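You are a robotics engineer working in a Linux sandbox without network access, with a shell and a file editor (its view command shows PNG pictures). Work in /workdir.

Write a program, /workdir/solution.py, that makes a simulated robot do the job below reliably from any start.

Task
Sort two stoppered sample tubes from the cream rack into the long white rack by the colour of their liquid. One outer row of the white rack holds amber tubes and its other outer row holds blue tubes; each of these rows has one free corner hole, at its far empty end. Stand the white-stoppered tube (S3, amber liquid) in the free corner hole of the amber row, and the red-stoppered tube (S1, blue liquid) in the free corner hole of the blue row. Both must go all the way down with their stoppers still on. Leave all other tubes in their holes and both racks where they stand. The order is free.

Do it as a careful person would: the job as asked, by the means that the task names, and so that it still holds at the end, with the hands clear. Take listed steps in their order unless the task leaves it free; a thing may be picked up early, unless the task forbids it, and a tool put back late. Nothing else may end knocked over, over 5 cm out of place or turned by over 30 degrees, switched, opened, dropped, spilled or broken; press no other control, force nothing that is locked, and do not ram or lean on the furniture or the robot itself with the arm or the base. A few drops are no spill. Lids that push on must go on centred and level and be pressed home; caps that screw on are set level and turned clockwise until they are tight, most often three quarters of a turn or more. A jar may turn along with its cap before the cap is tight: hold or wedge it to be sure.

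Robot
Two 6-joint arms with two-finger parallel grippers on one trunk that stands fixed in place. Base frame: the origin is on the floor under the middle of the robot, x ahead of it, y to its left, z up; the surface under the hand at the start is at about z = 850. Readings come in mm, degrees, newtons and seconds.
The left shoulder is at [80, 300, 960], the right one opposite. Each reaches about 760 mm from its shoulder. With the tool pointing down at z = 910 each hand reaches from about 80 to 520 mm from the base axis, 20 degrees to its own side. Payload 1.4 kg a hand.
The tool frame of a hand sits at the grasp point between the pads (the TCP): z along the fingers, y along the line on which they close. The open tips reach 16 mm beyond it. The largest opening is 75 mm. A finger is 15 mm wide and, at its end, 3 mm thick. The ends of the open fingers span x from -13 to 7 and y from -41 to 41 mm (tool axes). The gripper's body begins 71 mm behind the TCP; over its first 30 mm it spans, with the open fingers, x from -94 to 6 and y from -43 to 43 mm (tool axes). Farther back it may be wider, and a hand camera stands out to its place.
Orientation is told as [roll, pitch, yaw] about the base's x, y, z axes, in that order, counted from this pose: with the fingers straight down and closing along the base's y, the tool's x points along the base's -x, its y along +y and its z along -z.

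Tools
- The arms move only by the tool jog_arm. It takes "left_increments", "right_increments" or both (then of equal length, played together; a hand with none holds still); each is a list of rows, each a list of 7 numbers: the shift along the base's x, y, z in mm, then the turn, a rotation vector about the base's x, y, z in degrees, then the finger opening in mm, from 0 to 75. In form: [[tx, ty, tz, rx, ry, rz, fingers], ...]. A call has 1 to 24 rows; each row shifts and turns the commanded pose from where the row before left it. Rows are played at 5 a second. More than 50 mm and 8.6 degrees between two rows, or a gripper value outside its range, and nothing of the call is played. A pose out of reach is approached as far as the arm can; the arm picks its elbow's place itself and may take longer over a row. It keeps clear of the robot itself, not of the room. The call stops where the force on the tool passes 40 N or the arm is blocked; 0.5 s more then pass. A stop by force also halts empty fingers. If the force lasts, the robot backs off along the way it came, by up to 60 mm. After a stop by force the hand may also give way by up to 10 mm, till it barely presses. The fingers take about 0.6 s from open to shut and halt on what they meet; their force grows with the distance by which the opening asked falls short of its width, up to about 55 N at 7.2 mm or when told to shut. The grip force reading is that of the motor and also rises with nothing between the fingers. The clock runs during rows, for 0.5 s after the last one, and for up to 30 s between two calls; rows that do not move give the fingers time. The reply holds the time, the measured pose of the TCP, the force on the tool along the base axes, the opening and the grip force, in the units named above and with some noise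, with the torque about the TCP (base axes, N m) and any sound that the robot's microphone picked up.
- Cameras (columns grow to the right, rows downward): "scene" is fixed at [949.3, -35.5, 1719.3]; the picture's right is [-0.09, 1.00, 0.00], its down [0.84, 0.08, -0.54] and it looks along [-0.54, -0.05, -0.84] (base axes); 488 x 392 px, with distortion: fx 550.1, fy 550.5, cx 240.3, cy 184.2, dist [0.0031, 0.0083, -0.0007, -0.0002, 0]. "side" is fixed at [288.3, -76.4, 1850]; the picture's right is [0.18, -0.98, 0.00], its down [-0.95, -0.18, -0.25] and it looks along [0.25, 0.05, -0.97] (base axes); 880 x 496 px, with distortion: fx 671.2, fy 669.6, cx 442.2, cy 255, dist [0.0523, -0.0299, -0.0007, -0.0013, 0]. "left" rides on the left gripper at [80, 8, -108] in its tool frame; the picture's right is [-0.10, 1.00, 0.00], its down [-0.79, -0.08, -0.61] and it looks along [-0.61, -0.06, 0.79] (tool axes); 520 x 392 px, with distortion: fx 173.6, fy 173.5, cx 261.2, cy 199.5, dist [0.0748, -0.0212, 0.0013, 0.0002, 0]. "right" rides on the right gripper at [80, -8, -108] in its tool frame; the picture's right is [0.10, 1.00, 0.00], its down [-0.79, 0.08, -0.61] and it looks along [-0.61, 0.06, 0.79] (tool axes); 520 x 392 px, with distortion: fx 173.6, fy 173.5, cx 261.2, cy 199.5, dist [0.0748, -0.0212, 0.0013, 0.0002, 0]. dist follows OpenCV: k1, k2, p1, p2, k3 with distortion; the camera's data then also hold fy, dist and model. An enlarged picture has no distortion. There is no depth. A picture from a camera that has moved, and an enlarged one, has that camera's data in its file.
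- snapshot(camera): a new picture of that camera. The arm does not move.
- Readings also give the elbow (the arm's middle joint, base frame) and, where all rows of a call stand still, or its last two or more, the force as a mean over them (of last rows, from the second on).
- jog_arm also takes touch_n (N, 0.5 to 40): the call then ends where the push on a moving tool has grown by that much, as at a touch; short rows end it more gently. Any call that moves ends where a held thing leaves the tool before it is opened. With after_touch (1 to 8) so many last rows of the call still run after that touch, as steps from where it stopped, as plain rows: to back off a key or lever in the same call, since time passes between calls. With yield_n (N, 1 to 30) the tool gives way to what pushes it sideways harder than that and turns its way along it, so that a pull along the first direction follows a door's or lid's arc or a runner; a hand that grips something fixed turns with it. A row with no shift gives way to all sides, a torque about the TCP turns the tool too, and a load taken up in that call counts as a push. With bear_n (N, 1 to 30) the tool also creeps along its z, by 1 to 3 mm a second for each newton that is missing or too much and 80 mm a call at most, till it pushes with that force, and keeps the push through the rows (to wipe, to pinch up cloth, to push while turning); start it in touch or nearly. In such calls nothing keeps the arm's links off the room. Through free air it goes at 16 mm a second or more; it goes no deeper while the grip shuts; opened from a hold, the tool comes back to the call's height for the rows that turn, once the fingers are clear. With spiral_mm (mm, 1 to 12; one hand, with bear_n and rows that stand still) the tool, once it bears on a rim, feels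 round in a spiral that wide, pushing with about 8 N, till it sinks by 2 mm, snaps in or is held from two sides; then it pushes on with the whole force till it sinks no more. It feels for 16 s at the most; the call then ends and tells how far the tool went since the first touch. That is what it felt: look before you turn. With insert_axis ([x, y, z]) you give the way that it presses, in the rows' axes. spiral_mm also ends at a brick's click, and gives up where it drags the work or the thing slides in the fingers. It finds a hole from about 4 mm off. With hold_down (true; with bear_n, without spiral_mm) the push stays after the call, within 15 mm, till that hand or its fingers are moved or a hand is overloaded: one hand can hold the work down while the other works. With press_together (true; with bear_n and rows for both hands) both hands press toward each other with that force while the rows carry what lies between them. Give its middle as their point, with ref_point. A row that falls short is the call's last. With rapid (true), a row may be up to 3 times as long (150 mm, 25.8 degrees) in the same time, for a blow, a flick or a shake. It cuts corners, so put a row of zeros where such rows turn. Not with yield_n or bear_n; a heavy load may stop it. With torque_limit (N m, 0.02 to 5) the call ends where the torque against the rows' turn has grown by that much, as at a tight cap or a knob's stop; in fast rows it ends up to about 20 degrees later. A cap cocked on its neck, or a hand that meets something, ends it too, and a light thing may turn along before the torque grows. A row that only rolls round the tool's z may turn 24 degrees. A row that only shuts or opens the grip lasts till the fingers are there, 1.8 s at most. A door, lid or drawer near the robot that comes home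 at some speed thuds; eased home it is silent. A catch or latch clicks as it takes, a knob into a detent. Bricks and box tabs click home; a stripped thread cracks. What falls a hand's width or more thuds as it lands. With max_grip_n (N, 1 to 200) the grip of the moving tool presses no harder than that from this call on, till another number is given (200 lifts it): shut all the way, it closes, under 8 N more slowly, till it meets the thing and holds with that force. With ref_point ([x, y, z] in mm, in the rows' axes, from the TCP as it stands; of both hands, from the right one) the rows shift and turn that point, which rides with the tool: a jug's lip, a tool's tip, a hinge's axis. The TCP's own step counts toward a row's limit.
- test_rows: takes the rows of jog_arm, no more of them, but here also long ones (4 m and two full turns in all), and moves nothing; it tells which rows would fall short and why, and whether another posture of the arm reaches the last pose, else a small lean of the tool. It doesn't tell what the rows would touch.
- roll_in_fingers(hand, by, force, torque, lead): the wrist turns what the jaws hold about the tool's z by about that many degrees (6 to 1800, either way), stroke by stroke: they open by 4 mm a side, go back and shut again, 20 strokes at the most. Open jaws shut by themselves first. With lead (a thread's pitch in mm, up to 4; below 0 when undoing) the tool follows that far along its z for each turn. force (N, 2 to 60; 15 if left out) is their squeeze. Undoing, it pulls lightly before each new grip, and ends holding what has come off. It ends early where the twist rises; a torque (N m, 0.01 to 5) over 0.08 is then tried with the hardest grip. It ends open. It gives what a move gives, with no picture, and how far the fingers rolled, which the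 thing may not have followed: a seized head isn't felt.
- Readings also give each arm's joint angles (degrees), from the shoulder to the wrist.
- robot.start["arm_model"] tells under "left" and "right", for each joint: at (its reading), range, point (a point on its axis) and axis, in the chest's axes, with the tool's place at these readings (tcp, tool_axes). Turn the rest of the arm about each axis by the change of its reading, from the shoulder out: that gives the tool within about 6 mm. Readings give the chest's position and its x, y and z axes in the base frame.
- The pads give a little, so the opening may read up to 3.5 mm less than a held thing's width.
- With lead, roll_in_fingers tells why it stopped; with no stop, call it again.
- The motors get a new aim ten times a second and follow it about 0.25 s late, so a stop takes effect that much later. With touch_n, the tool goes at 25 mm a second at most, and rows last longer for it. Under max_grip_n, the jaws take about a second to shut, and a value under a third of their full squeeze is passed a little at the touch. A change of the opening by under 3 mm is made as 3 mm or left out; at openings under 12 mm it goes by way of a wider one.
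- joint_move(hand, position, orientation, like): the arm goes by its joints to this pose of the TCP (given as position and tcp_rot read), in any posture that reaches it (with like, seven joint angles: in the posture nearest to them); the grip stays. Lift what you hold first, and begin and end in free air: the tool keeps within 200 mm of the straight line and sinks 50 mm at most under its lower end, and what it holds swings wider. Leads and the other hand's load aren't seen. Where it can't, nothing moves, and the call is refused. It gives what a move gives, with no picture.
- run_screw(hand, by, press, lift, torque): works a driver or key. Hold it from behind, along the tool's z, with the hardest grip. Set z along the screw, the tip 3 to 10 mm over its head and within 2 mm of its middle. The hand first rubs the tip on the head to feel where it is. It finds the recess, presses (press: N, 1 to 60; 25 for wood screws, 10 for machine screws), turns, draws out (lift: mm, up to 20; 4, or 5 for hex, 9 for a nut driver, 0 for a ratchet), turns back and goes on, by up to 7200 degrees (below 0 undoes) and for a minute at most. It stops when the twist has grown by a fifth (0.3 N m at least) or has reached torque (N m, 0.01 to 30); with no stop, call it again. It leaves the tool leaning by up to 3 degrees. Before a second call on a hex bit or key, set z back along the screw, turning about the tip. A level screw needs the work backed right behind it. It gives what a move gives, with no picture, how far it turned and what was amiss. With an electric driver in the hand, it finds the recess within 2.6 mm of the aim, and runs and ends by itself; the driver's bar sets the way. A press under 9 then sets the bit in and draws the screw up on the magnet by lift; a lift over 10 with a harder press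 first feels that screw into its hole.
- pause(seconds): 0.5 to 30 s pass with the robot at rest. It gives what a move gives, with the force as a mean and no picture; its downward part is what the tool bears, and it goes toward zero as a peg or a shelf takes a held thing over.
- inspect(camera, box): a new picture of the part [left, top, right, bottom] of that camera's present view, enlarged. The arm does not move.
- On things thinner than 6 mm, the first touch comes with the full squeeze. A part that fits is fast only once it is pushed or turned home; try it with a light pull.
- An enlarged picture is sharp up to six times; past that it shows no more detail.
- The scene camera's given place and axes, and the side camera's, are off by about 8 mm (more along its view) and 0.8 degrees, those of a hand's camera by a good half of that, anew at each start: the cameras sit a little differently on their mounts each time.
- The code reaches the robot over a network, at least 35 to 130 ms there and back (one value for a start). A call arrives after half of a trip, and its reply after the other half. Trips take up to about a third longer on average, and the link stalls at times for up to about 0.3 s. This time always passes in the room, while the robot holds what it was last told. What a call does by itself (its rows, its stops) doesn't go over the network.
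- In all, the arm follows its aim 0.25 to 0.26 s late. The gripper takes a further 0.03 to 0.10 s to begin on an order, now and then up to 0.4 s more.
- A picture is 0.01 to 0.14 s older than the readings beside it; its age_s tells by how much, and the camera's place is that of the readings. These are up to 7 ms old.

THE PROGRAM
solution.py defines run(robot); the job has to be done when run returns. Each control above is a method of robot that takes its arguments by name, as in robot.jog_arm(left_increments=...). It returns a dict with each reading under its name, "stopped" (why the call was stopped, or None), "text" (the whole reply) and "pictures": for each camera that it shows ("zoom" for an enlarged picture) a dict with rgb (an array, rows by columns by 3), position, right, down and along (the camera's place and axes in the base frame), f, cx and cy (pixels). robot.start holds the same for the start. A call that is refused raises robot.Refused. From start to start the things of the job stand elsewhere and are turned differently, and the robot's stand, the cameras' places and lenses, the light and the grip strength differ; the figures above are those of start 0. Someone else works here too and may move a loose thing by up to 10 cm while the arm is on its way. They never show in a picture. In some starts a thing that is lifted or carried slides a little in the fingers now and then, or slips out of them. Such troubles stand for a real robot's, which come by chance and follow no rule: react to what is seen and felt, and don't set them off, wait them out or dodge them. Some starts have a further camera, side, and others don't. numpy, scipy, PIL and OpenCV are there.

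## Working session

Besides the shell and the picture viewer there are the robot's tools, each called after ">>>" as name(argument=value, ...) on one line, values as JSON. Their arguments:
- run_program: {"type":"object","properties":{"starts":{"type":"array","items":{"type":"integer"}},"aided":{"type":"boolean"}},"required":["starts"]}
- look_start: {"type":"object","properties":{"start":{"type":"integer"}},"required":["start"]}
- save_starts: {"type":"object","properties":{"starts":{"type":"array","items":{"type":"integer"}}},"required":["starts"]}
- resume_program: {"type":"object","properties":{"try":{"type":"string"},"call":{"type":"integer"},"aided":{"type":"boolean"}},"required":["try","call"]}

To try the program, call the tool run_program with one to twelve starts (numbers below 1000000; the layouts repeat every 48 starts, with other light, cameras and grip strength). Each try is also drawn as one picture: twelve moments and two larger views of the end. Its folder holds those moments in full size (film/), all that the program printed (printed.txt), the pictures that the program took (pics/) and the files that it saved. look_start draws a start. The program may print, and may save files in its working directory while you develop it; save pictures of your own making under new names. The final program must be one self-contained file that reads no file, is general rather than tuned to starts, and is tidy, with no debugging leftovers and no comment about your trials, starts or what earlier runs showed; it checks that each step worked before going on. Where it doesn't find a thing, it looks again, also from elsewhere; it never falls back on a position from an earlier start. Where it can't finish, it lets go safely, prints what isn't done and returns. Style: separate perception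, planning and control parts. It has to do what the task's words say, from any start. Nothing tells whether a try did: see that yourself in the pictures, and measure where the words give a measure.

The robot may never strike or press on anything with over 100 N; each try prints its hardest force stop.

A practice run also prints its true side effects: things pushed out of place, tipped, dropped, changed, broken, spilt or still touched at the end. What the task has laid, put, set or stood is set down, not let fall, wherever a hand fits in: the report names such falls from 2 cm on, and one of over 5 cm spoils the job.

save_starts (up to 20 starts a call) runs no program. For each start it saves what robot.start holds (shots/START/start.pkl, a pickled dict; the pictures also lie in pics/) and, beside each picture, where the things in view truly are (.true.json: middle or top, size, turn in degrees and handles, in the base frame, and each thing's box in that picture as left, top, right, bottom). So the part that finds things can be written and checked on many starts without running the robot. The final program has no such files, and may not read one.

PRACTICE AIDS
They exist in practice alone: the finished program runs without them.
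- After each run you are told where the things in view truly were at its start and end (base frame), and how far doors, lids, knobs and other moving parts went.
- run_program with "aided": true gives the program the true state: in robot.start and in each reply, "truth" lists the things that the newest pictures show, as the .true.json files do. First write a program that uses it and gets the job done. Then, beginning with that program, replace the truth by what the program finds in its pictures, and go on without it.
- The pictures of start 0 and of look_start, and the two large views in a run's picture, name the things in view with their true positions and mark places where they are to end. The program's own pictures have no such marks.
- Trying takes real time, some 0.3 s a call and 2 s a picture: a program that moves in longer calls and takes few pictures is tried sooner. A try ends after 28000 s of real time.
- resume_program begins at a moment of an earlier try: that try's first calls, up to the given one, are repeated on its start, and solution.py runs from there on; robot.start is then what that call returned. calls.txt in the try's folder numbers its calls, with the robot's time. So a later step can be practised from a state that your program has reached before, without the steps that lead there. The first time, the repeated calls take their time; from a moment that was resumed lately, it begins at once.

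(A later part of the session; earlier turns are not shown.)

```bash
cd /workdir; cat src/d_kinematics.py src/e_planner.py
```

```text
# ----------------------------------------------------------------------------- planning

STRAIGHTEST_ELBOW = np.radians(20.0)
LEAST_SPARE = 3.0       # with less reach to spare, an arm sways and can't be steered finely
GRIP_POINT = np.array([FINGER_EDGE, 0.0, 13.5])     # where a held tube crosses the fingers' lower edge
PINCH_HEIGHT = 12.0     # of the tool over a lying tube's axis, with the fingertips just off the table
PAD_LEVEL = 80.0        # about where the pads hold a tube, over its bottom
WIDE_OPENING, PICK_OPENING, RELEASE_OPENING = 44.0, 29.0, 26.0
LEAST_DROP = 12.0       # a tube is let go this near its seat, since pressing it on there would shake the rack
MOST_DROP = 45.0        # where the hand doesn't fit in farther, a tube slides the rest of the way down
TRAVEL_Z = TABLE_Z + 265.0      # a hand at this height carries a tube over everything in the racks


class Chain:
    """Kinematics of one arm, from the model that the robot gives."""

    def __init__(self, start, hand):
        model = start["arm_model"][hand]
        chest = frame(np.array(start["chest axes"]).T, start["chest position"])
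        self.used = [i for i, (low, high) in enumerate(model["range"]) if high > low]
        self.home = np.radians(model["at"])[self.used]
        self.limits = np.radians(model["range"])[self.used]
        self.points = apply(chest, model["point"])[self.used]
        self.axes = unit(np.array(model["axis"])[self.used] @ chest[:3, :3].T)
        self.tool = chest @ frame(np.array(model["tool_axes"]).T, model["tcp"])
        self.base = self.points[0] * (1, 1, 0)
        shoulder, elbow, wrist, _, hand_joint = self.points[1:]
        hub = hand_joint + self.axes[5] * ((self.points[4] - hand_joint) @ self.axes[5])
        self.hub = apply(inverse(self.tool), hub)       # where the last two axes meet
        self.link = np.linalg.norm(hub - wrist)
        self.span = np.linalg.norm(elbow - shoulder) + np.linalg.norm(wrist - elbow) - 3.5

    def forward(self, joints):
        """The tool's pose, the Jacobian, and a point on each joint's axis."""
        pose, points, axes = np.eye(4), np.empty((6, 3)), np.empty((6, 3))
        for i, angle in enumerate(joints - self.home):
            points[i], axes[i] = apply(pose, self.points[i]), pose[:3, :3] @ self.axes[i]
            pose = pose @ nudge(np.r_[0, 0, 0, self.axes[i] * angle], self.points[i])
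        pose = pose @ self.tool
        return pose, np.r_[np.cross(axes, pose[:3, 3] - points).T, axes.T], points

    def pose(self, joints):
        return self.forward(joints)[0]

    def solve(self, pose, joints, by_wrist=False):
        """Joint angles for a pose, from a first guess, and how far (mm) they fall short of it.

        By the wrist, the first joint stays as it is and the tool turns about the vertical instead.
        """
        weights = np.array([1.0, 1.0, 1.0, 200.0, 200.0, 0.0 if by_wrist else 200.0])
        low, high = self.limits.T + [[0.03], [-0.03]]
        low[2] = STRAIGHTEST_ELBOW
        for _ in range(40):
            reached, jacobian, _ = self.forward(joints)
            error = difference(pose, reached) * weights
            if np.abs(error).max() < 0.02:
                break
            jacobian = jacobian * weights[:, None]
            jacobian[:, 0] *= not by_wrist
            step = np.linalg.solve(jacobian.T @ jacobian + 4 * np.eye(6), jacobian.T @ error)
            moved = np.clip(joints + step * min(1, 0.4 / np.abs(step).max()), low, high)
            if np.abs(moved - joints).max() < 1e-5:
                break
            joints = moved
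        return joints, np.linalg.norm(error)

    def spare_reach(self, pose):
        """How much farther the wrist could be from the shoulder than it is in this pose."""
        hub = apply(pose, self.hub)
        outward = unit((hub - self.base) * (1, 1, 0))
        normal = np.cross(UP, outward)
        wrist = hub - self.link * unit(pose[:3, 2] - normal * (pose[:3, 2] @ normal))
        offset = self.points[1] - self.base
        return self.span - np.linalg.norm(wrist - self.base - np.hypot(*offset[:2]) * outward - offset[2] * UP)

    def within_reach(self, pose, spare=20.0):
        """The pose, drawn toward the arm's upright axis as far as that is needed."""
        inward = unit((self.base - pose[:3, 3]) * (1, 1, 0))
        for _ in range(6):
            pose = frame(None, inward * max(spare - self.spare_reach(pose), 0)) @ pose
        return pose

    def can_take(self, pose):
        """Whether the joints' ranges allow this pose, or the nearest one in reach."""
        guess = np.r_[np.radians(self.bearing(pose[:3, 3])), self.home[1:3], 0.0, self.home[4:]]
        return self.solve(self.within_reach(pose), guess)[1] < 1.0

    def bearing(self, point):
        """Direction (degrees) of a point from the arm's upright axis."""
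        return np.degrees(np.arctan2(point[1] - self.base[1], point[0] - self.base[0]))

    def sweep(self, a, b, shift=25.0, swing=5.0):
        """Poses from a (left out) to b, on an arc round the arm's upright axis."""
        spins = [nudge(np.r_[0, 0, 0, np.radians(self.bearing(pose[:3, 3])) * UP], self.base) for pose in (a, b)]
        near, far = inverse(spins[0]) @ a, inverse(spins[1]) @ b
        whole, local = difference(b, a), difference(far, near)
        spin = turn_vector(spins[1][:3, :3] @ spins[0][:3, :3].T)
        count = int(np.ceil(max(np.linalg.norm(whole[:3]) / shift, np.degrees(np.linalg.norm(whole[3:])) / swing, 1)))
        return [nudge(np.r_[0, 0, 0, spin * t], self.base) @ spins[0] @ nudge(local * t, near[:3, 3]) @ near
                for t in np.arange(1, count + 1) / count]


Slot = namedtuple("Slot", "rack hole")
Stance = namedtuple("Stance", "cost pitch aside")       # of a hand at an upright tube, in degrees
Plan = namedtuple("Plan", "cost hand stance pivots")
Pinch = namedtuple("Pinch", "hand tilt flip target")    # at a lying tube; target: where to move it first, if at all
PITCHES = range(64, 102, 2)
SWING_COST = 14.0       # of pivoting a tube in the fingers, against the other costs of a stance


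def slot_point(places, slot, height):
    """The point on a hole's axis at this height over the table."""
    return apply(places[slot.rack], (*slot.hole, height))


def slot_ends(slot):
    """The ends, in its rack's frame, of the stretch of a hole's axis where a tube may stand."""
    return np.array([(*slot.hole, slot.rack.seat), (*slot.hole, slot.rack.guide + TUBE_LENGTH + STOPPER_HEIGHT)])


def grip_height(pitch):
    """How far over a tube's bottom the fingers take it, so that they hold the glass and not the stopper."""
    sin, cos = np.sin(np.radians(pitch)), np.cos(np.radians(pitch))
    return TUBE_LENGTH - max(24.0 / sin, 16.5 / (sin - cos))


def grip_pose(chain, bottom, pitch, aside):
    """The tool's pose at an upright tube; aside (degrees) turns it out of the arm's plane."""
    rotation = tool_rotation(pitch, chain.bearing(bottom) + aside)
    return frame(rotation, bottom + grip_height(pitch) * UP - rotation @ GRIP_POINT)


def pinch_pose(tube, tilt, flip):
    """The tool's pose over a lying tube; tilt leans it along the tube, and flip turns it about (degrees)."""
    rotation = tool_rotation(tilt, np.degrees(np.arctan2(tube[1, 2], tube[0, 2])) + flip)
    depth = (PINCH_HEIGHT - FINGER_EDGE * np.sin(np.radians(tilt))) / np.cos(np.radians(tilt))
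    return frame(rotation, apply(tube, grip_height(90 + tilt) * UP) - rotation @ (FINGER_EDGE, 0, depth))


def pitch_of(held):
    """The pitch (degrees) at which a hand holds a tube upright; held is the tube's pose on the tool."""
    return np.degrees(np.arctan2(-held[0, 2], -held[2, 2]))


def swung(held, pitch):
    """A held tube's pose after it has pivoted between the pads, to stand upright at this pitch."""
    return nudge(np.radians([0, 0, 0, 0, pitch - pitch_of(held), 0]), apply(held, PAD_LEVEL * UP)) @ held


def carry_pose(chain, bottom, held, aside):
    """The tool's pose that holds a tube upright with its bottom there."""
    rotation = tool_rotation(pitch_of(held), chain.bearing(bottom) + aside)
    rotation = turn_onto(rotation @ held[:3, 2], UP) @ rotation
    return frame(rotation, bottom - rotation @ held[:3, 3])


def dipped(pose, dip, back=0.0):
    """A pose drawn back and tipped down by dip (degrees), so that the hand's camera sees more of what lies below."""
    behind = unit(pose[:3, 2] * (-1, -1, 0))
    return nudge(np.r_[back * behind, np.radians(max(dip, 0)) * np.cross(behind, UP)], pose[:3, 3]) @ pose


def look_pose(chain, point, distance, dip, aside=0.0):
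    """A pose from which the hand's camera looks down at a point; dip and aside are in degrees."""
    yaw = chain.bearing(point) + aside
    sight = tool_rotation(90 - dip, yaw)[:, 2]
    rotation = tool_rotation(78 - dip, yaw)
    return chain.within_reach(frame(rotation, point - distance * sight - rotation @ (80, 0, -108)))


def plan_post(chain, point, asides, heading):
    """A pose for a look at a point, from a little above it and clear of another hand that points at it along heading.

    It takes the first of the asides (degrees, toward the other arm) that will do, and gets as near as the arm reaches.
    """
    side = np.sign(chain.base[1])
    for aside in asides:
        for distance in range(350, 620, 15):
            pose = look_pose(chain, point, distance, np.degrees(np.arcsin(135 / distance)), aside * side)
            gap = side * np.cross(unit(heading * (1, 1, 0)), pose[:3, 3] - point)[2]
            if chain.spare_reach(pose) > 21 and (gap > 135 or distance > 420):
                break
        if gap > 135 and chain.can_take(pose):
            break
    return pose


def clearance(pose, shape, places, own, table=True):
    """The room (mm) that is left round the gripper beyond its margins; own is the slot that it works at."""
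    def gap(sideways, upward):
        return np.where((sideways > 0) & (upward > 0), np.hypot(sideways, upward), np.maximum(sideways, upward))

    gaps = []
    for rack, place in places.items():
        points = apply(inverse(place) @ pose, shape[:, :3])
        if table:
            gaps.append(points[:, 2] - 4.0)
        for middle, half, top in rack.blocks:
            gaps.append(gap((np.abs(points[:, :2] - middle) - half).max(1), points[:, 2] - top) - 6.5)
        for hole, top in rack.tubes.items():
            if (rack, hole) != own:
                gaps.append(gap(np.hypot(*(points[:, :2] - hole).T) - STOPPER_RADIUS, points[:, 2] - top) - 6.0)
    return (np.min(gaps, 0) - shape[:, 3]).min()


def release_height(hand, slot, pose, held, margin):
    """How near to its seat a tube can be lowered, with the tool turned as in this pose, before the gripper would
    touch something. From the other rack, whose place is less sure, it keeps this margin in addition.
    """
    shape = gripper_points(RELEASE_OPENING, hand.camera_y)
    seated = frame(pose[:3, :3], slot_point(hand.places, slot, slot.rack.seat) - pose[:3, :3] @ held[:3, 3])
    height = 0.0
    while height < 60:
        room = min(clearance(frame(None, height * UP) @ seated, shape, {rack: place}, slot)
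                   - margin * (rack is not slot.rack) for rack, place in hand.places.items())
        if room > -0.2:
            break
        height += max(-room, 1.0)
    return height


def strain(hand, pose):
    """The cost of working this near the end of an arm's reach."""
    spare = hand.chain.spare_reach(hand.unlevelled(pose))
    return np.maximum(np.subtract((40, 22, 10), spare), 0) ** 2 @ (0.012, 0.1, 0.4) if spare > -25 else np.inf


def best_stance(hand, pitch, cost_and_pose):
    """The cheapest stance at this pitch that the joints' ranges allow."""
    options = [(*cost_and_pose(aside), aside) for aside in range(-24, 25, 8)]
    for cost, pose, aside in sorted(options, key=lambda option: option[0]):
        if cost < np.inf and hand.chain.can_take(pose):
            return Stance(cost, pitch, aside)
    return Stance(np.inf, pitch, 0)


def pick_stance(hand, slot, pitch):
    def cost_and_pose(aside):
        pose = grip_pose(hand.chain, slot_point(hand.places, slot, slot.rack.seat), pitch, aside)
        room = clearance(pose, shape, hand.places, slot)
        cost = strain(hand, frame(None, 55 * UP) @ pose) + 0.3 * max(5 - room, 0) ** 2 + 0.01 * aside ** 2
        return cost if room > -5 else np.inf, pose

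    shape = gripper_points(PICK_OPENING, hand.camera_y)
    return best_stance(hand, pitch, cost_and_pose)


def place_stance(hand, slot, held):
    def cost_and_pose(aside):
        pose = carry_pose(hand.chain, slot_point(hand.places, slot, slot.rack.top + 6), held, aside)
        cost = strain(hand, pose) + 0.015 * aside ** 2 + 0.04 * (pitch_of(held) - 60) ** 2
        height = release_height(hand, slot, pose, held, 3.0) if cost < np.inf else np.inf
        return cost + 1.7 * max(height - LEAST_DROP, 0) if height < MOST_DROP else np.inf, pose

    return best_stance(hand, pitch_of(held), cost_and_pose)


def plan_placing(hand, slot):
    """The best stance to stand the held tube in a slot; its pitch may call for pivoting the tube first."""
    stances = [place_stance(hand, slot, hand.held)]
    if stances[0].cost > SWING_COST:
        for pitch in PITCHES:
            if pitch > stances[0].pitch + 3:
                stance = place_stance(hand, slot, swung(hand.held, pitch))
                stances.append(stance._replace(cost=stance.cost + SWING_COST))
    return min(stances)


def plan_transfer(hand, source, target):
    """The best stance for this hand to pick a tube with, if it is to go to another slot."""
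    bottom = slot_point(hand.places, source, source.rack.seat)
    picks = [pick_stance(hand, source, pitch) for pitch in PITCHES]
    places = [place_stance(hand, target, inverse(grip_pose(hand.chain, bottom, pitch, 0)) @ frame(None, bottom))
              for pitch in PITCHES]
    return min((Plan(pick.cost + place.cost + SWING_COST * (later > 0), hand, pick, later > 0)
                for index, pick in enumerate(picks) for later, place in enumerate(places[index:])),
               key=lambda plan: plan.cost)


def plan_table_spot(hand, near):
    """A pose that holds the tube aslant, its bottom over a free spot of the table between the robot and a rack."""
    def option(spot):
        rotation = tool_rotation(max(pitch_of(hand.held) - 50, 30), hand.chain.bearing(spot))
        pose = frame(rotation, spot - rotation @ hand.held[:3, 3])
        path = [frame(None, (TRAVEL_Z - pose[2, 3]) * UP) @ pose, pose, pose @ frame(None, 50 * UP)]
        room = min(clearance(each, shape, hand.places, None, table=False) for each in path[1:])
        return all(map(hand.chain.can_take, path)), min(room, hand.chain.spare_reach(path[-1]), 40.0), pose

    shape = gripper_points(PICK_OPENING, hand.camera_y)
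    x, y, z = hand.places[near][:3, 3]
    start_x = hand.chain.tool[0, 3]     # the hand starts over the table
    spots = itertools.product(np.linspace(x - 160, start_x + 30, 5), y + np.array([0, -60, 60, -120, 120]), [z + 25])
    return max(map(option, np.array(list(spots))), key=lambda entry: entry[:2])[-1]


def can_pinch(hand, pose):
    """Whether a hand reaches this pose at the table from above, and has room there."""
    shape = gripper_points(WIDE_OPENING, hand.camera_y)
    path = [hand.chain.within_reach(frame(None, height * UP) @ pose, 10.0) for height in (0, 50, 100, 150)]
    return (hand.chain.spare_reach(frame(None, 50 * UP) @ pose) > 10 and all(map(hand.chain.can_take, path))
            and min(clearance(each, shape, hand.places, None, table=False) for each in path) > 3.0)


def plan_pinch(hands, tube, slot):
    """How to take a lying tube so that it can be stood in a slot, or else to move it to where it can be so taken."""
    def directly(tube):
        for tilt, hand in itertools.product((-18, -12, -6, 0), hands):
            pose = pinch_pose(tube, tilt, 0)
            if can_pinch(hand, pose) and place_stance(hand, slot, inverse(pose) @ tube).cost < np.inf:
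                return Pinch(hand, tilt, 0, None)
        return None

    def by_moving_it():
        for tilt, flip, hand in itertools.product((0, 15, -15, 30, -30), (0, 180), hands):
            if not can_pinch(hand, pinch_pose(tube, tilt, flip)):
                continue
            x, y = hand.chain.tool[:2, 3]       # the hand starts over the table
            for y, turned in itertools.product(y * np.array([1, 0.6, 1.4, 0.3]), (0, 50, -50, 85, -85)):
                target = lying(x + 30, y, hand.chain.bearing((x + 30, y)) + turned)
                if can_pinch(hand, pinch_pose(target, tilt, flip)) and directly(target):
                    return Pinch(hand, tilt, flip, target)
        return None

    return directly(tube) or by_moving_it()
```

```bash
cd /workdir; cat src/h_skills.py
```

```text
def take(hand, goal, look, pivots=0):
    """Comes down on a tube and closes lightly on its glass.

    Goal gives the tool's pose at a height over the grip, by what the last look showed.
    """
    def settle(height, sideways, upward, gain):
        for _ in range(8):
            error = difference(goal(height), hand.tool())[:3]
            if np.hypot(*error[:2]) < sideways and abs(error[2]) < upward:
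                return
            hand.ease(gain * error, pace=4.0)
            look()
        if np.linalg.norm(error) > 2 * np.hypot(sideways, upward):
            raise Trouble("the hand doesn't come to rest at the tube")

    look()
    hand.approach(goal(52))
    look()
    settle(48, 3.0, 8.0, 0.9)
    hand.opening = PICK_OPENING
    for height in (32, 16, 6):
        hand.approach(goal(height))
        look()
    lower = 0.0
    for attempt, (least, most) in enumerate(SQUEEZES, 1):
        settle(-lower, 1.4, 1.8, 0.75)
        hand.grip()
        if GLASS_WIDTHS[0] < hand.width < GLASS_WIDTHS[1] and least < hand.squeeze - PIVOT_LOSS * pivots < most:
            return
        if hand.width > GLASS_WIDTHS[1] and hand.squeeze > SQUEEZES[-1][0]:    # the pads are on the stopper
            lower = 4.0
        hand.set_opening(PICK_OPENING - 1.2 * attempt % 3)      # how hard the jaws land depends on where they start
        look()
    raise Trouble("the fingers don't close lightly on the glass")


def pick(plan, slot, colour):
    """Takes a tube in its hole by the glass, just under the stopper."""
    def goal(height):
        bottom = slot_point(hand.places, slot, slot.rack.seat + height)
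        return grip_pose(hand.chain, bottom, stance.pitch, stance.aside)

    hand, stance = plan.hand, plan.stance
    hand.opening = WIDE_OPENING
    hand.go(hand.as_read(dipped(goal(72), stance.pitch - 66)))
    take(hand, goal, lambda: hand.locate(slot.rack), plan.pivots)
    hand.track(slot.rack)
    hand.colour = colour
    hand.held = inverse(hand.tool()) @ frame(None, slot_point(hand.places, slot, slot.rack.seat))


def pinch_up(pinch, tube, colour):
    """Lifts a tube that lies on the table."""
    def goal(height):
        return frame(None, height * UP) @ pinch_pose(tube, pinch.tilt, pinch.flip)

    def look():
        nonlocal tube, seen_from
        doubt = 1.5 + 0.06 * np.linalg.norm(difference(hand.pose, seen_from) * np.repeat([1, 150], 3))
        tube, seen_from = hand.locate_lying(tube, colour, min(doubt, 12.0)), hand.pose

    hand, seen_from = pinch.hand, np.eye(4)
    hand.opening = WIDE_OPENING
    hand.travel(goal(150))
    look()
    hand.go(hand.as_read(goal(80)))
    take(hand, goal, look)
    hand.colour, hand.held = colour, inverse(hand.tool()) @ tube
    hand.rise(100.0)


def beyond(error, slack):
    """What is left of an error that is worth correcting."""
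    return error * np.clip(np.linalg.norm(error) / slack - 0.5, 0, 1)


class Pilot:
    """Steers a held tube along the axis of a slot, in small steps and by sight.

    In a hole the tube gives way by pivoting in the fingers, so it is steered as it would lie if it were free.
    """

    def __init__(self, hand, slot, watcher=None):
        self.hand, self.slot, self.rack, self.watcher = hand, slot, slot.rack, watcher
        self.free_axis = hand.held[:3, 2]
        self.misses = 0

    def height(self):
        """Of the tube's bottom over the table."""
        return self.hand.tube_in(self.rack)[2, 3]

    def lowest(self):
        """The least height at which the hand still fits in."""
        return self.rack.seat + release_height(self.hand, self.slot, self.hand.tool(), self.hand.held, -4.0)

    def stride(self):
        """The longest step down; a stretched arm overshoots a long one."""
        return 6.0 if self.hand.chain.spare_reach(self.hand.pose) > 25 else 3.5

    def misalignment(self):
        """The tube's point at the rack's plates (on the tool), its offset from the hole's axis, and the lean."""
        hand, rack = self.hand, self.rack
        plate = rack.top if self.height() > rack.guide + 12 else rack.guide
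        point = apply(hand.held, PAD_LEVEL * UP) + (max(plate - self.height(), LEDGE) - PAD_LEVEL) * self.free_axis
        tool = hand.tool_in(rack)
        return point, apply(tool, point)[:2] - self.slot.hole, np.cross(UP, tool[:3, :3] @ self.free_axis)

    def observe(self):
        if not self.hand.holding():
            raise Trouble("the tube has left the fingers")
        sees_rack = self.hand.track(self.rack, FAIR_FIT if self.watcher else WEAK_FIT)
        if self.watcher:
            measure = self.hand.cross_check if sees_rack else self.hand.triangulate
            self.misses = 0 if measure(self.watcher) else self.misses + 1
            if self.misses > 2 or (self.misses and self.height() > self.rack.top - LEDGE - 2):
                raise Trouble("the tube isn't made out at its hole")
        if self.height() > self.rack.top:
            self.free_axis = self.hand.held[:3, 2]

    def step(self, rise, aim=(0, 0), gain=1.0, pace=CREEP_PACE):
        """One slow step along the axis, which also takes out a part of the misalignment."""
        point, offset, lean = self.misalignment()
        to_base = self.hand.places[self.rack][:3, :3]
        error, across = to_base @ np.r_[gain * beyond(aim - offset, 0.4), 0], self.hand.tool()[:3, 1]
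        shift = 0.7 * error - 0.22 * (error @ across) * across + rise * to_base[:, 2]   # the wrist tends to overshoot
        spin = -0.5 * gain * to_base @ beyond(lean, 0.005)
        self.hand.ease(shift, spin, apply(self.hand.tool(), point), pace, np.linalg.norm(offset) < 4, LEAST_SPARE)
        self.observe()

    def draw_out(self, step, pace=CREEP_PACE):
        """Eases the tube up till it is clear of the hole."""
        for _ in range(30):
            if self.height() > self.rack.top + 4:
                return
            self.step(step, pace=pace)
        raise Trouble("the tube doesn't come out of its hole")

    def hover(self):
        """Eases the tube down to the hole's mouth."""
        self.observe()
        for _ in range(20):
            gap, off = self.height() - self.rack.top, np.linalg.norm(self.misalignment()[1])
            if gap < 3.5 and off < 1.5:
                return
            self.step(-0.3 * (gap - 6) if gap < 10 and off > 1.5 else -min(0.4 * gap + 0.5, self.stride()))
        raise Trouble("the tube doesn't come to rest over its hole")

    def descend(self, centre, level, plate=-np.inf):
        """Eases the tube down to a level, or as far as the hand fits, its ledge past a plate; False if it sticks."""
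        lag = waited = catches = 0      # how far the command has gone on without the tube; steps spent on centring it
        for _ in range(45):
            height, offset = self.height(), self.misalignment()[1]
            gap, end = height + LEDGE - plate, max(level, self.lowest())
            if height < end + 2.0:
                return True
            if lag > (5.5 if gap < 1.5 else 9):
                if gap > 1.5 or catches == 6:
                    break
                centre.note(offset, WALL_PLAY, BOTTOM_PLAY)
                rise, waited, catches = lag + 3.0, 0, catches + 1
            elif -0.5 < gap < 4 and lag < 1.5 and waited < 2 and np.linalg.norm(centre.aim() - offset) > 0.7:
                rise, waited = 0.0, waited + 1
            else:
                rise = -min(np.clip(gap / 2.2, 2.2, self.stride()), 0.6 * (height - end) + 0.8)
            self.step(rise, centre.aim(), gain=float(lag < 1.5))
            lag = 0 if height - self.height() > 0.8 or rise > 0 else lag - rise
        return False

    def insert(self):
        """Eases the tube from the hole's mouth through both plates; False if it sticks on the way."""
        centre = HoleCentre()
        for plate in (self.rack.top, self.rack.guide):
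            if not self.descend(centre, plate - LEDGE - 3.8, plate):
                return False
            centre = HoleCentre(centre.aim())
        with contextlib.suppress(Trouble):      # from here on the plates guide it to its seat
            self.descend(centre, self.rack.seat + LEAST_DROP)
        return True

    def caught(self):
        """Whether the tube, which has been let go, is seen to stand on the rim of the guide plate's hole."""
        self.watcher.go_to(inner=False)
        sight = self.watcher.sight(slot_ends(self.slot))
        tube = find_standing(sight, *self.slot, self.hand.colour, self.hand.cover(self.rack))
        return tube is not None and tube[2, 3] > (self.rack.seat + self.rack.guide) / 2

    def let_go(self):
        """Opens the fingers. A tube that then catches on the guide plate is taken again and set straight."""
        hand, ledge = self.hand, self.rack.guide - LEDGE
        hand.set_opening(RELEASE_OPENING)
        for _ in range(4):
            if self.height() < ledge - 3.5 or not self.caught():
                break
            with contextlib.suppress(Trouble):
                hand.grip()
                hand.held = hand.held @ frame(None, (ledge - self.height()) * UP)
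                hand.triangulate(self.watcher, 4.0)
                self.observe()
                self.free_axis = hand.held[:3, 2]
                for _ in range(3):
                    self.step(0.0)
            hand.set_opening(RELEASE_OPENING)
        hand.colour = hand.held = None


def swing(hand, rack, pitch):
    """Pivots the held tube between the pads, by easing its bottom onto the table, to stand upright at this pitch."""
    hand.travel(plan_table_spot(hand, rack))
    for _ in range(30):
        left = pitch - pitch_of(hand.held)
        if left < 1.0 or hand.pose[2, 3] < hand.places[rack][2, 3] + 20:
            break
        across = hand.tool()[:3, :3] @ unit(np.cross((0, 1, 0), hand.held[:3, 2]))
        hand.ease(min(1.3 * left, 6.0) * across, pace=1.5)
        hand.measure_tube()
    hand.rise(20.0)
    hand.measure_tube()


def align(hand, watcher, aside):
    """Brings the held tube upright over a hole, by way of a pose from which the camera sees more of the rack."""
    def goal(height):
        return carry_pose(hand.chain, slot_point(hand.places, slot, slot.rack.top + height), hand.held, aside)

    def find_hole(height, **demands):
        try:
            hand.locate(slot.rack, **demands)
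        except Trouble:     # the rack lies under the camera's view, or shows too faintly
            if not hand.triangulate(watcher, height / 8):
                raise

    slot = watcher.slot
    hand.go(hand.as_read(dipped(goal(62), max(pitch_of(hand.held) - 62, 12), 55.0)))
    hand.measure_tube()
    find_hole(62)
    for height in (50, 36, 24):
        hand.approach(goal(height))
        find_hole(height, least=GOOD_FIT, within=12.0)


def stand(hand, watcher):
    """Lowers the held tube into the hole under it, lets go and backs away."""
    pilot = Pilot(hand, watcher.slot, watcher)
    for _ in range(3):
        pilot.hover()
        if pilot.insert():
            break
        pilot.draw_out(6.0)
        pilot.step(12.0, pace=3.0)
    else:
        raise Trouble("the tube sticks in its hole")
    pilot.let_go()
    hand.rise(45.0)
    watcher.go_to(inner=False)


def lift_out(hand, other, slot):
    """Draws a tube out of its hole. If it slides out to the fingertips meanwhile, it is put back to be taken afresh."""
    taken = hand.held
    Pilot(hand, slot).draw_out(11.0, pace=2.5)
    hand.measure_tube(afresh=True)
    if apply(inverse(hand.held) @ taken, PAD_LEVEL * UP)[2] > PAD_LEVEL + MOST_SLIDE:
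        stand(hand, Watcher(other, hand, slot))
        raise Trouble("the tube has slid in the fingers and is put back")
    Pilot(hand, slot).draw_out(11.0, pace=2.5)


def place(hand, other, slot):
    """Carries the held tube to a slot and stands it there, with the other hand watching."""
    hand.look_at(slot)
    hand.measure_tube(afresh=True)
    watcher = Watcher(other, hand, slot)
    stance = plan_placing(hand, slot)
    for _ in range(3):
        if stance.pitch > pitch_of(hand.held) + 3:
            watcher.go_to(inner=False)
            swing(hand, slot.rack, stance.pitch)
            hand.look_at(slot)
        align(hand, watcher, stance.aside)
        better = plan_placing(hand, slot)       # only here does it show how far the arm truly reaches
        if better.pitch < pitch_of(hand.held) + 3:
            break
        stance = better
    else:
        raise Trouble(f"the {hand.side} hand doesn't reach the hole")
    stand(hand, watcher)


def lay_down(hand, pose):
    """Lowers the held tube from a pose over the table till the fingers touch it; one held aslant pivots as it lands."""
    hand.travel(pose)
    for _ in range(30):
        height = hand.pose[2, 3]
        hand.ease(-5.0 * UP, pace=1.5)
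        if height - hand.pose[2, 3] < 1.5 and height < TABLE_Z + 40:
            break
    else:
        raise Trouble("the fingers don't come down to the table")
    hand.set_opening(RELEASE_OPENING)
    hand.robot.pause(seconds=2.0)       # the tube comes to rest between the fingers
    hand.colour = hand.held = None
    hand.rise(60.0)
```

```bash
cd /workdir; cat src/i_job.py
```

```text
# ----------------------------------------------------------------------------- the job

NAMES = {BLUE: "S1 (blue, red stopper)", AMBER: "S3 (amber, white stopper)"}
ATTEMPTS = 7
Parking = namedtuple("Parking", "left right pitch")     # the arms' bearings and the hands' pitch, in degrees
AT_REST = Parking(40, -10, 65)
FOR_SURVEY = [Parking(60, -55, 65), AT_REST, Parking(-10, 10, 25), Parking(10, -10, 40), Parking(-20, 20, 35)]


class Job:
    def __init__(self, robot):
        self.robot = robot
        self.hands = [Hand(robot, side) for side in HANDS]
        self.cream, self.white = cream_rack(), white_rack()
        self.rows_read = False
        self.sources = {}   # the cream rack's hole of each sample
        self.bare_table = {}    # each fixed camera's view before anything could fall
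        self.done = set()

    def goal(self, colour):
        return Slot(self.white, self.white.goals[colour])

    def left(self):
        """The samples that are still to be delivered."""
        return [colour for colour in NAMES if colour not in self.done]

    def nearest_hand(self, rack, point=(0, 0)):
        return min(self.hands, key=lambda hand: np.linalg.norm(apply(hand.places[rack], (*point, 0)) - hand.chain.base))

    def other_hand(self, hand):
        return self.hands[hand is self.hands[0]]

    def park(self, hand, parking=AT_REST):
        yaw = getattr(parking, hand.side)
        place = hand.chain.base + turn(np.radians(yaw) * UP) @ (420, 0, TRAVEL_Z + 10)
        hand.travel(frame(tool_rotation(parking.pitch, yaw), place))

    def park_both(self, parking=AT_REST):
        for hand in self.hands:
            self.park(hand, parking)

    def get_ready(self, hand):
        """Lifts a hand off the table and finds how its camera sits."""
        if hand.pose[2, 3] < TABLE_Z + 100:
            hand.go(frame(None, 30 * UP) @ hand.command, frame(tool_rotation(25, 0), hand.command[:3, 3] + 140 * UP))
        for pitch, yaw in ((80, 0), (92, 0), (80, 15), (80, -15), (65, 0), (100, 0), (50, 0)):
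            hand.go(frame(tool_rotation(pitch, yaw), hand.chain.base + (470, 0, TRAVEL_Z + 10)))
            hand.calibrate()
            if hand.calibrated:
                return
        raise Trouble(f"the {hand.side} camera doesn't see its fingertips")

    def survey(self):
        """Finds both racks with the fixed cameras, the arms out of their way, or else with the hands' cameras."""
        fixed = [name for name in ("side", "scene") if name in self.robot.start["pictures"]]
        missing = {self.cream: [self.cream], self.white: [white_rack(), white_rack(mirrored=True)]}
        for parking in FOR_SURVEY:
            self.park_both(parking)
            self.bare_table = self.bare_table or {name: whole_view(self.robot, name) for name in fixed}
            for rack, models in list(missing.items()):
                place = find_rack(self.robot, HANDS if parking.pitch < 45 else fixed, models)
                if place is not None:
                    del missing[rack]
                    for hand in self.hands:
                        hand.places[rack] = same_way_round(place, hand.places.get(rack, place))
            if not missing:
                break
        else:
            raise Trouble(f"the {next(iter(missing)).name} rack isn't seen")
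        self.park_both()

    def read_rows(self):
        """Sees from near by which row of the white rack holds which colour, and at which end."""
        hand = self.nearest_hand(self.white)
        place = hand.places[self.white]
        hand.travel(look_pose(hand.chain, apply(place, 80 * UP), 300.0, 33.0))
        models = [white_rack(), white_rack(mirrored=True)]
        _, rack, pose = best_model(hand.snapshot(), models, inverse(hand.camera()) @ place, 0.2)
        score, rack, pose = best_model(hand.zoom(apply(pose, rack.corners)), models, pose, 0.02)
        if score < FAIR_FIT:
            raise Trouble("the white rack's rows aren't made out")
        hand.note(rack, pose)
        self.other_hand(hand).places[rack] = same_way_round(place, hand.places[rack])
        for each in self.hands:
            del each.places[self.white]
        self.white, self.rows_read = rack, True
        self.park(hand)

    def find_samples(self):
        """Sees from two sides what stands in the cream rack; returns the colours of the samples there."""
        hand = self.nearest_hand(self.cream)
        self.park(self.other_hand(hand))
        tubes, samples = read_rack([hand.look_at(Slot(self.cream, (0, 0)), aside) for aside in (14, -14)], self.cream)
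        self.cream.tubes = {hole: self.cream.seat + TUBE_LENGTH + STOPPER_HEIGHT * (hole in samples.values())
                            for hole in tubes}
        self.sources.update({colour: Slot(self.cream, hole) for colour, hole in samples.items()})
        return set(samples)

    def fetch(self, colour):
        """Takes a sample out of the cream rack, with the hand that suits it; returns that hand."""
        source, target = self.sources[colour], self.goal(colour)
        plan = min((plan_transfer(hand, source, target) for hand in self.hands), key=lambda plan: plan.cost)
        hand = plan.hand
        self.park(self.other_hand(hand))
        hand.look_at(source)
        plan = plan_transfer(hand, source, target)
        if plan.cost == np.inf:
            raise Trouble("neither hand reaches both holes")
        pick(plan, source, colour)
        del source.rack.tubes[source.hole]
        lift_out(hand, self.other_hand(hand), source)
        return hand

    def is_home(self, hand, colour):
        """Whether a sample is seen all the way down in its hole, with its stopper on."""
        goal = self.goal(colour)
        for aside in (0, 15, -15):
            hand.look_at(goal, aside)
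            tube = find_standing(hand.sight(goal.rack, slot_ends(goal)), *goal, colour, hand.cover(goal.rack))
            if tube is not None and abs(tube[2, 3] - goal.rack.seat) < 3.0:
                goal.rack.tubes[goal.hole] = goal.rack.seat + TUBE_LENGTH + STOPPER_HEIGHT
                return True
        return False

    def finish(self, hand):
        """Delivers the sample that a hand holds, and checks on it."""
        colour = hand.colour
        place(hand, self.other_hand(hand), self.goal(colour))
        if not self.is_home(hand, colour):
            raise Trouble(f"{NAMES[colour]} isn't seen all the way down in its hole")
        self.done.add(colour)

    def retrieve(self, colour):
        """Stands a sample that has fallen onto the table back in the cream rack, or first moves it to where it can."""
        self.park_both(FOR_SURVEY[0])
        tube = find_fallen(self.robot, self.bare_table, colour) if colour in self.sources else None
        if tube is None:
            raise Trouble(f"{NAMES[colour]} isn't seen in either rack or on the table")
        pinch = plan_pinch(self.hands, tube, self.sources[colour])
        if pinch is None:
            raise Trouble(f"{NAMES[colour]} lies where neither hand can take it")
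        self.park_both()
        pinch_up(pinch, tube, colour)
        if pinch.target is None:
            place(pinch.hand, self.other_hand(pinch.hand), self.sources[colour])
        else:
            lay_down(pinch.hand, frame(None, 40 * UP) @ pinch_pose(pinch.target, pinch.tilt, pinch.flip))

    def work(self):
        """Looks at how things stand, and does what is left to do."""
        for hand in self.hands:
            if not hand.calibrated:
                self.get_ready(hand)
        self.survey()
        if not self.rows_read:
            self.read_rows()
        for hand in self.hands:
            if hand.holding():
                self.finish(hand)
        in_cream_rack = self.find_samples()
        for colour in self.left():
            goal = self.goal(colour)
            if colour in in_cream_rack:
                self.finish(self.fetch(colour))
            elif self.is_home(self.nearest_hand(goal.rack, goal.hole), colour):
                self.done.add(colour)
        for colour in self.left():
            self.retrieve(colour)

    def back_off(self):
        """Takes both hands up and away from the racks after something went wrong."""
        for hand in self.hands:
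            if hand.opening == 0 and not hand.holding():
                hand.colour = hand.held = None
                hand.set_opening(RELEASE_OPENING)
            for slot in (self.goal(hand.colour), self.sources.get(hand.colour)) if hand.holding() else ():
                if slot and np.linalg.norm(Pilot(hand, slot).misalignment()[1]) < 8.0:
                    with contextlib.suppress(Trouble):
                        Pilot(hand, slot).draw_out(6.0)
            if hand.pose[2, 3] < TABLE_Z + 200:
                hand.rise(TABLE_Z + 210 - hand.pose[2, 3])
        self.park_both()

    def attempt(self, step, *arguments):
        """Whether a step works out; where it doesn't, says why and backs off."""
        try:
            step(*arguments)
            return True
        except (Trouble, self.robot.Refused) as trouble:
            print(trouble)
            with contextlib.suppress(Trouble, self.robot.Refused):
                self.back_off()
            return False

    def run(self):
        for _ in range(ATTEMPTS):
            if self.left():
                self.attempt(self.work)
        for hand in self.hands:     # a sample that can't be delivered goes back into its hole, or onto the table
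            if hand.holding():
                self.attempt(place, hand, self.other_hand(hand), self.sources[hand.colour])
            if hand.holding():
                self.attempt(lay_down, hand, plan_table_spot(hand, self.white))
        self.attempt(self.park_both)
        for colour, name in NAMES.items():
            print(name, "is in its hole" if colour in self.done else "is NOT in its hole")


def run(robot):
    Job(robot).run()
```

```bash
cd /workdir; cat src/f_control.py src/g_hand.py
```

```text
# ----------------------------------------------------------------------------- control

GRIP_LIMIT = 7.9        # N; a light grip lets a tube pivot in the fingers before it can drag a rack
SQUEEZES = [(6.3, 8.5)] * 5 + [(5.5, 10.0)] * 3 + [(5.0, 12.0)] * 4 + [(3.0, 12.0)] * 4     # to accept, grip by grip
PIVOT_LOSS = 1.8        # by which a grip slackens as the tube pivots; one that gets too slack tightens hard
GLASS_WIDTHS = (9.0, 12.4)      # what the opening reads when the pads are on a tube's glass
MOST_SLIDE = 8.0        # farther, and the stopper pushes the tube out to the fingertips
CREEP_PACE = 0.8        # mm a row
JOINT_PLAY = np.radians([0.2, 0.76, 0.27, 0.24, 0.25, 0.25])    # how far friction lets each joint trail its aim


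class Trouble(Exception):
    """A step didn't work out."""


class Arm:
    """Drives one arm. Its poses are as the motors read them."""

    def __init__(self, robot, side):
        self.robot, self.side = robot, side
        self.chain = Chain(robot.start, side)
        self.read(robot.start)
        self.slack = np.zeros(6)    # how far each joint's aim lies ahead of it
        self.opening = 75.0

    def read(self, reply):
        roll, pitch, yaw = reply[self.side + "_tcp_rot"]
        self.pose = frame(tool_rotation(-pitch, yaw, roll), reply[self.side + "_position"])
        self.joints = np.radians(reply[self.side + "_joint angles"])[self.chain.used]
        self.width, self.squeeze = reply[self.side + "_gripper_width"], reply[self.side + "_finger_force"]

    @property
    def command(self):
        return self.chain.pose(self.joints + self.slack)

    def play(self, commands, **options):
        """Commands these poses one after the other and reads where the arm got to."""
        steps = [difference(b, a) for a, b in zip([self.command, *commands], commands)]
        rows = [[*map(float, step[:3]), *map(float, np.degrees(step[3:])), float(self.opening)] for step in steps]
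        for first in range(0, len(rows), 24):
            reply = self.robot.jog_arm(**{self.side + "_increments": rows[first:first + 24]}, **options)
            self.read(reply)
            if reply["stopped"]:
                self.slack = np.zeros(6)
                raise Trouble(f"the {self.side} arm was stopped: {reply['stopped']}")
            if "out of reach" in reply["text"]:     # the rest of the rows wasn't played
                return

    def go(self, *poses, pace=25.0):
        """Commands a path through these poses, in rows of at most pace mm."""
        path = [step for a, b in zip([self.command, *poses], poses) for step in self.chain.sweep(a, b, pace)]
        aim, slack = self.joints + self.slack, self.slack
        for pose in path:
            last, aim = aim, self.chain.solve(pose, aim)[0]
            slack = np.clip(slack + aim - last, -JOINT_PLAY, JOINT_PLAY)
        self.play(path + path[-1:] * 3)
        self.slack = slack

    def ease(self, shift, spin=(0, 0, 0), about=None, pace=CREEP_PACE, by_wrist=False, spare=10.0):
        """Shifts the tool and turns it about a point, taking up each joint's play before that joint is to move."""
        def goal(part):     # a stretched arm is drawn in by degrees, since a jerk of its elbow dips the hand
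            return self.chain.within_reach(nudge(np.r_[shift, spin] * part, centre) @ start, spare - lack * (1 - part))

        start = self.chain.pose(self.joints)
        lack = max(spare - self.chain.spare_reach(start), 0)
        centre = start[:3, 3] + (0 if about is None else about - self.pose[:3, 3])
        end = self.chain.solve(goal(1.0), self.joints, by_wrist)[0]
        length = max(np.linalg.norm(shift), 150 * np.linalg.norm(spin), 150 * np.abs(end - self.joints).max(), 1.0)
        count, path = int(np.ceil(length / pace)), [self.joints]
        for part in np.arange(1, count + 1) / count:
            path.append(self.chain.solve(goal(part), path[-1], by_wrist)[0])
        leads = JOINT_PLAY * np.clip(np.diff(path, axis=0) * count / np.radians(0.05), -1, 1)
        aims = [self.joints + (self.slack + leads[0]) / 2, self.joints + leads[0], *(path[1:] + leads)]
        self.play([self.chain.pose(aim) for aim in aims], yield_n=30)
        way = np.sign(leads[-1])
        followed = (self.joints - path[0]) * way > np.radians(0.15)
        self.slack = np.where(followed, way * JOINT_PLAY, np.clip(aims[-1] - self.joints, -JOINT_PLAY, JOINT_PLAY))
        if by_wrist:    # an idle joint that creeps is being drawn by its aim
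            self.slack[0] *= -0.7

    def rise(self, height):
        """Lifts the hand straight up, and slowly, since a soft arm dips as it starts on a quick move."""
        self.ease(height * UP, pace=2.5, spare=LEAST_SPARE)

    def set_opening(self, opening):
        self.opening = opening
        self.play([self.command] * 2)

    def grip(self):
        self.opening = 0.0
        self.play([self.command] * 9, max_grip_n=GRIP_LIMIT)

    def holding(self):
        return self.opening == 0 and self.width > GLASS_WIDTHS[0]


class Hand(Arm):
    """An arm that steers by its camera.

    The motors read a pose that is some way off, so each hand keeps its own places for the racks,
    and the tilt that sets the racks upright in its pictures.
    """

    def __init__(self, robot, side):
        super().__init__(robot, side)
        self.lens = View(robot.start["pictures"][side])
        self.mount = self.given_mount = inverse(self.pose) @ self.lens.pose
        self.calibrated = False
        self.camera_y = self.mount[1, 3]
        self.tilt = np.eye(3)
        self.places = {}
        self.colour = None      # the sample in the fingers
        self.held = None        # and its pose on the tool

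    def tool(self):
        return frame(self.tilt @ self.pose[:3, :3], self.pose[:3, 3])

    def camera(self):
        return self.tool() @ self.mount

    def tool_in(self, rack):
        """The tool's pose in a rack's frame."""
        return inverse(self.places[rack]) @ self.tool()

    def tube_in(self, rack):
        """The held tube's pose in a rack's frame."""
        return self.tool_in(rack) @ self.held

    def take_in(self, view):
        """Takes the tool's pose from a picture's data, since an arm at rest may still creep."""
        self.pose = view.pose @ inverse(self.given_mount)
        return view

    def zoom(self, points, margin=8.0):
        return self.take_in(enlarge(self.robot, self.side, self.lens, points, margin))

    def snapshot(self):
        return self.take_in(whole_view(self.robot, self.side))

    def expected(self, rack):
        """A rack's pose in the camera's frame, by what was last seen of it and the arm's moves since."""
        return inverse(self.camera()) @ self.places[rack]

    def calibrate(self):
        """Finds where the camera sits on the tool; the fingers have to be open before something light."""
        tips = [[FINGER_EDGE, side * 42, z] for side in (-1, 1) for z in (-25, FINGER_REACH + 8)]
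        mount = find_mount(self.zoom(apply(inverse(self.mount), tips)), self.mount, self.width)
        if mount is not None:
            self.mount, self.calibrated = mount, True

    def note(self, rack, seen):
        """Takes in that the rack has this pose in the camera's frame."""
        self.tilt = turn_onto((self.pose @ self.mount @ seen)[:3, 2], UP)
        self.places[rack] = self.camera() @ seen

    def in_sight(self, rack, pose):
        """The points on a rack's edges that the camera has in view."""
        points = apply(pose, rack.edges[:, :3])
        return points[self.lens.inside(self.lens.pixels(points), -20)]

    def locate(self, rack, wide=False, least=FAIR_FIT, within=np.inf):
        """Finds a rack near where it is expected; returns the picture and the rack's pose in it.

        A fit doesn't count if it puts the tool farther than within from where the motors have it.
        """
        expected, fits = self.expected(rack), []
        for swing in (0.2,) if wide else (0.0, 0.12):
            pose = fit_rack(self.snapshot(), rack, expected, swing)[0] if swing else expected
            points = self.in_sight(rack, pose)
            if len(points) < 60:
                continue
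            if wide:
                points = np.r_[points, apply(pose, np.insert(rack.holes.reshape(-1, 2), 2, rack.seat + 115, axis=1))]
            view = self.zoom(points)
            for search in (0.03, 0.08):
                fitted, score = fit_rack(view, rack, pose, search)
                jump = np.linalg.norm(difference(inverse(self.mount @ fitted), self.tool_in(rack))[:3])
                fits.append((fitted, score * (jump < within), view))
                if fits[-1][1] > GOOD_FIT:
                    break
            if fits[-1][1] > GOOD_FIT:
                break
        pose, score, view = max(fits, key=lambda fit: fit[1], default=(None, 0, None))
        if score < least:
            raise Trouble(f"the {self.side} camera doesn't see the {rack.name} rack where it should be")
        self.note(rack, pose)
        return view, pose

    def follow(self, view, rack, least=WEAK_FIT):
        """Follows a rack in a picture that was taken after a short move; False if the rack doesn't show in it."""
        pose, score = follow_rack(view, rack, self.expected(rack))
        if score > least:
            self.note(rack, pose)
        return score > least

    def track(self, rack, least=WEAK_FIT):
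        """As follow, in a new picture; where the rack doesn't show, the motors' readings have to do."""
        points = self.in_sight(rack, self.expected(rack))
        return self.follow(self.zoom(points) if len(points) else self.snapshot(), rack, least)

    def fit_tube(self, parts, spread, least=FAIR_FIT):
        """Finds how the tube lies in the fingers, from a picture of each of these stretches of it."""
        if not self.holding():
            raise Trouble("the tube has left the fingers")
        in_camera = inverse(self.mount) @ self.held
        sights = [(self.zoom(apply(in_camera, np.outer(part, UP)), 4.0), self.mount) for part in parts]
        held = self.held
        for _ in range(3):
            start, axis = held, held[:3, 2]
            across = unit(np.cross((0, 1, 0), axis))
            pivot = frame(np.c_[across, np.cross(axis, across), axis], apply(start, PAD_LEVEL * UP))
            held, edges, _ = TubeFit(sights, self.colour, start, pivot, (*spread, 0.001)).best()
            if abs(pitch_of(held) - pitch_of(start)) < 1.0:
                break
        if np.mean(edges) < least or min(edges) < 0.3:
            return False
        self.held = held
        return True

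    def measure_tube(self, afresh=False):
        """Measures the held tube by its two ends, after a view of all of it if it may lie far off."""
        ends = ((75, 118), (-14, 30)), (1.2, 0.5, 1.0, 0.005, 0.05)
        if not afresh and self.fit_tube(*ends, least=GOOD_FIT):
            return
        if not (self.fit_tube(((-35, 130),), (2.0, 1.0, 5.0, 0.025, 0.25)) and self.fit_tube(*ends)):
            raise Trouble("the tube doesn't show between the fingers")

    def sight(self, rack, points):
        """An enlarged picture of points in a rack's frame, and the camera's pose in that frame."""
        return self.zoom(apply(self.expected(rack), points), 4.0), inverse(self.expected(rack))

    def cover(self, rack):
        """A test for which points, in a rack's frame, that rack and these fingers hide from an eye."""
        def hidden(points, eye):
            return rack.hidden(points, eye) | behind_fingers(apply(to_tool, points), apply(to_tool, eye), self.width)

        to_tool = inverse(self.tool_in(rack))
        return hidden

    def fit_held(self, rack, sights, shift, slide, lean):
        """The held tube's pose in a rack's frame by these sights, if it may be this far off; None if it doesn't show."""
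        tube, spread = self.tube_in(rack), (shift, shift, slide, lean, lean, 0.001)
        pivot = tube @ frame(None, PAD_LEVEL * UP)
        tube, edges, _ = TubeFit(sights, self.colour, tube, pivot, spread, self.cover(rack)).best()
        return tube if edges[0] > 0.25 and min(edges) > 0.15 else None

    def cross_check(self, watcher):
        """Measures the held tube with this hand's camera, which sees the rack, and the watcher's."""
        rack = watcher.slot.rack
        ends = apply(self.tube_in(rack), TUBE_ENDS)
        sights = [watcher.sight(ends), self.sight(rack, ends)]
        tube = self.fit_held(rack, sights, 1.0, 1.5, 0.02 if ends[0, 2] > rack.top - 8 else 0.008)
        if tube is not None:
            self.held = inverse(self.tool_in(rack)) @ tube
        return tube is not None

    def triangulate(self, watcher, doubt=1.2):
        """Finds the rack, which this hand's camera doesn't see, by where the watcher sees the held tube at it."""
        rack = watcher.slot.rack
        ends, before = apply(self.tube_in(rack), TUBE_ENDS), self.tool_in(rack)
        view, camera = watcher.sight(ends)
        watcher.go_to(not watcher.inner)
        sights = [watcher.sight(ends)]
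        tube = self.fit_held(rack, [self.sight(rack, ends)], 0.3, 1.5, 0.012)
        if tube is not None:
            self.held = inverse(self.tool_in(rack)) @ tube
        sights.append((view, self.tool_in(rack) @ inverse(before) @ camera))    # the arm may have crept meanwhile
        tube, expected = self.fit_held(rack, sights, doubt, doubt + 0.5, 0.015 + 0.003 * doubt), self.tube_in(rack)
        if tube is not None:
            lean = turn_onto(tube[:3, 2], expected[:3, 2]) if tube[2, 3] > rack.top else np.eye(3)
            shift = apply(expected, PAD_LEVEL * UP) - lean @ apply(tube, PAD_LEVEL * UP)
            self.note(rack, self.expected(rack) @ frame(lean, shift))
            self.held = inverse(self.tool_in(rack)) @ tube
        return tube is not None

    def locate_lying(self, tube, colour, doubt):
        """The pose of a tube that lies on the table, within doubt of a guess."""
        view = self.zoom(apply(inverse(self.camera()) @ tube, TUBE_ENDS), 6.0 + doubt)
        tube, score = fit_lying((view, self.camera()), colour, tube, (doubt / 2, doubt, doubt))
        if score < LYING_FIT:
            raise Trouble(f"the {self.side} camera doesn't see the tube where it should lie")
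        return tube

    def unlevelled(self, pose):
        """What the motors would read in a pose."""
        return frame(self.tilt.T @ pose[:3, :3], pose[:3, 3])

    def as_read(self, pose):
        """What to command for a pose, drawn well into the arm's reach since a stretched arm sways."""
        return self.chain.within_reach(self.unlevelled(pose))

    def travel(self, pose):
        """Goes to a pose by way of a height at which nothing is in the way."""
        pose = self.as_read(pose)
        ends = [frame(end[:3, :3], (*end[:2, 3], max(end[2, 3], TRAVEL_Z))) for end in (self.command, pose)]
        self.go(*map(self.chain.within_reach, ends), pose)

    def look_at(self, slot, aside=0.0):
        """Goes to where the camera has a slot's rack in full view and finds the rack, if need be from elsewhere."""
        def look(steeper, turned):
            point = slot_point(self.places, slot, slot.rack.top)
            self.travel(look_pose(self.chain, point, distance, dip + steeper, aside + turned))
            return self.locate(slot.rack, wide=True)

        distance, dip = (280.0, 43.0) if self.holding() else (250.0, 35.0)
        try:
            return look(0, 0)
        except Trouble:
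            return look(12, -14 * (np.sign(aside) or 1))

    def approach(self, pose, gain=1.0, pace=8.0):
        """Moves by what lies between the tool, as it was last seen, and a pose."""
        error = gain * difference(pose, self.tool())
        self.ease(error[:3], error[3:] * (np.abs(error[3:]).max() > 0.008), pace=pace)


class Watcher:
    """The free hand, looking at a slot from the side. To see in depth it has a second post, nearer the other arm."""

    def __init__(self, hand, worker, slot):
        self.hand, self.worker, self.slot, self.inner = hand, worker, slot, False
        hand.travel(self.post())
        hand.locate(slot.rack, wide=True)

    def post(self):
        point = slot_point(self.hand.places, self.slot, self.slot.rack.top + 20)
        if self.inner:
            return plan_post(self.hand.chain, point, range(16, -12, -4), self.worker.tool()[:3, 2])
        return plan_post(self.hand.chain, point, range(-26, 0, 4), point - self.worker.chain.base)

    def go_to(self, inner):
        if inner != self.inner:
            self.inner = inner
            self.hand.go(self.hand.as_read(self.post()))
            self.hand.locate(self.slot.rack)

    def sight(self, points):
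        """A picture of points in the rack's frame and of the holes round the slot, and the camera's pose in that frame."""
        hand, (rack, hole) = self.hand, self.slot
        near = rack.edges[np.linalg.norm(rack.edges[:, :3] - (*hole, rack.top), axis=1) < 45, :3]
        view = hand.zoom(apply(hand.expected(rack), np.r_[points, near]))
        hand.follow(view, rack)
        return view, inverse(hand.expected(rack))
```

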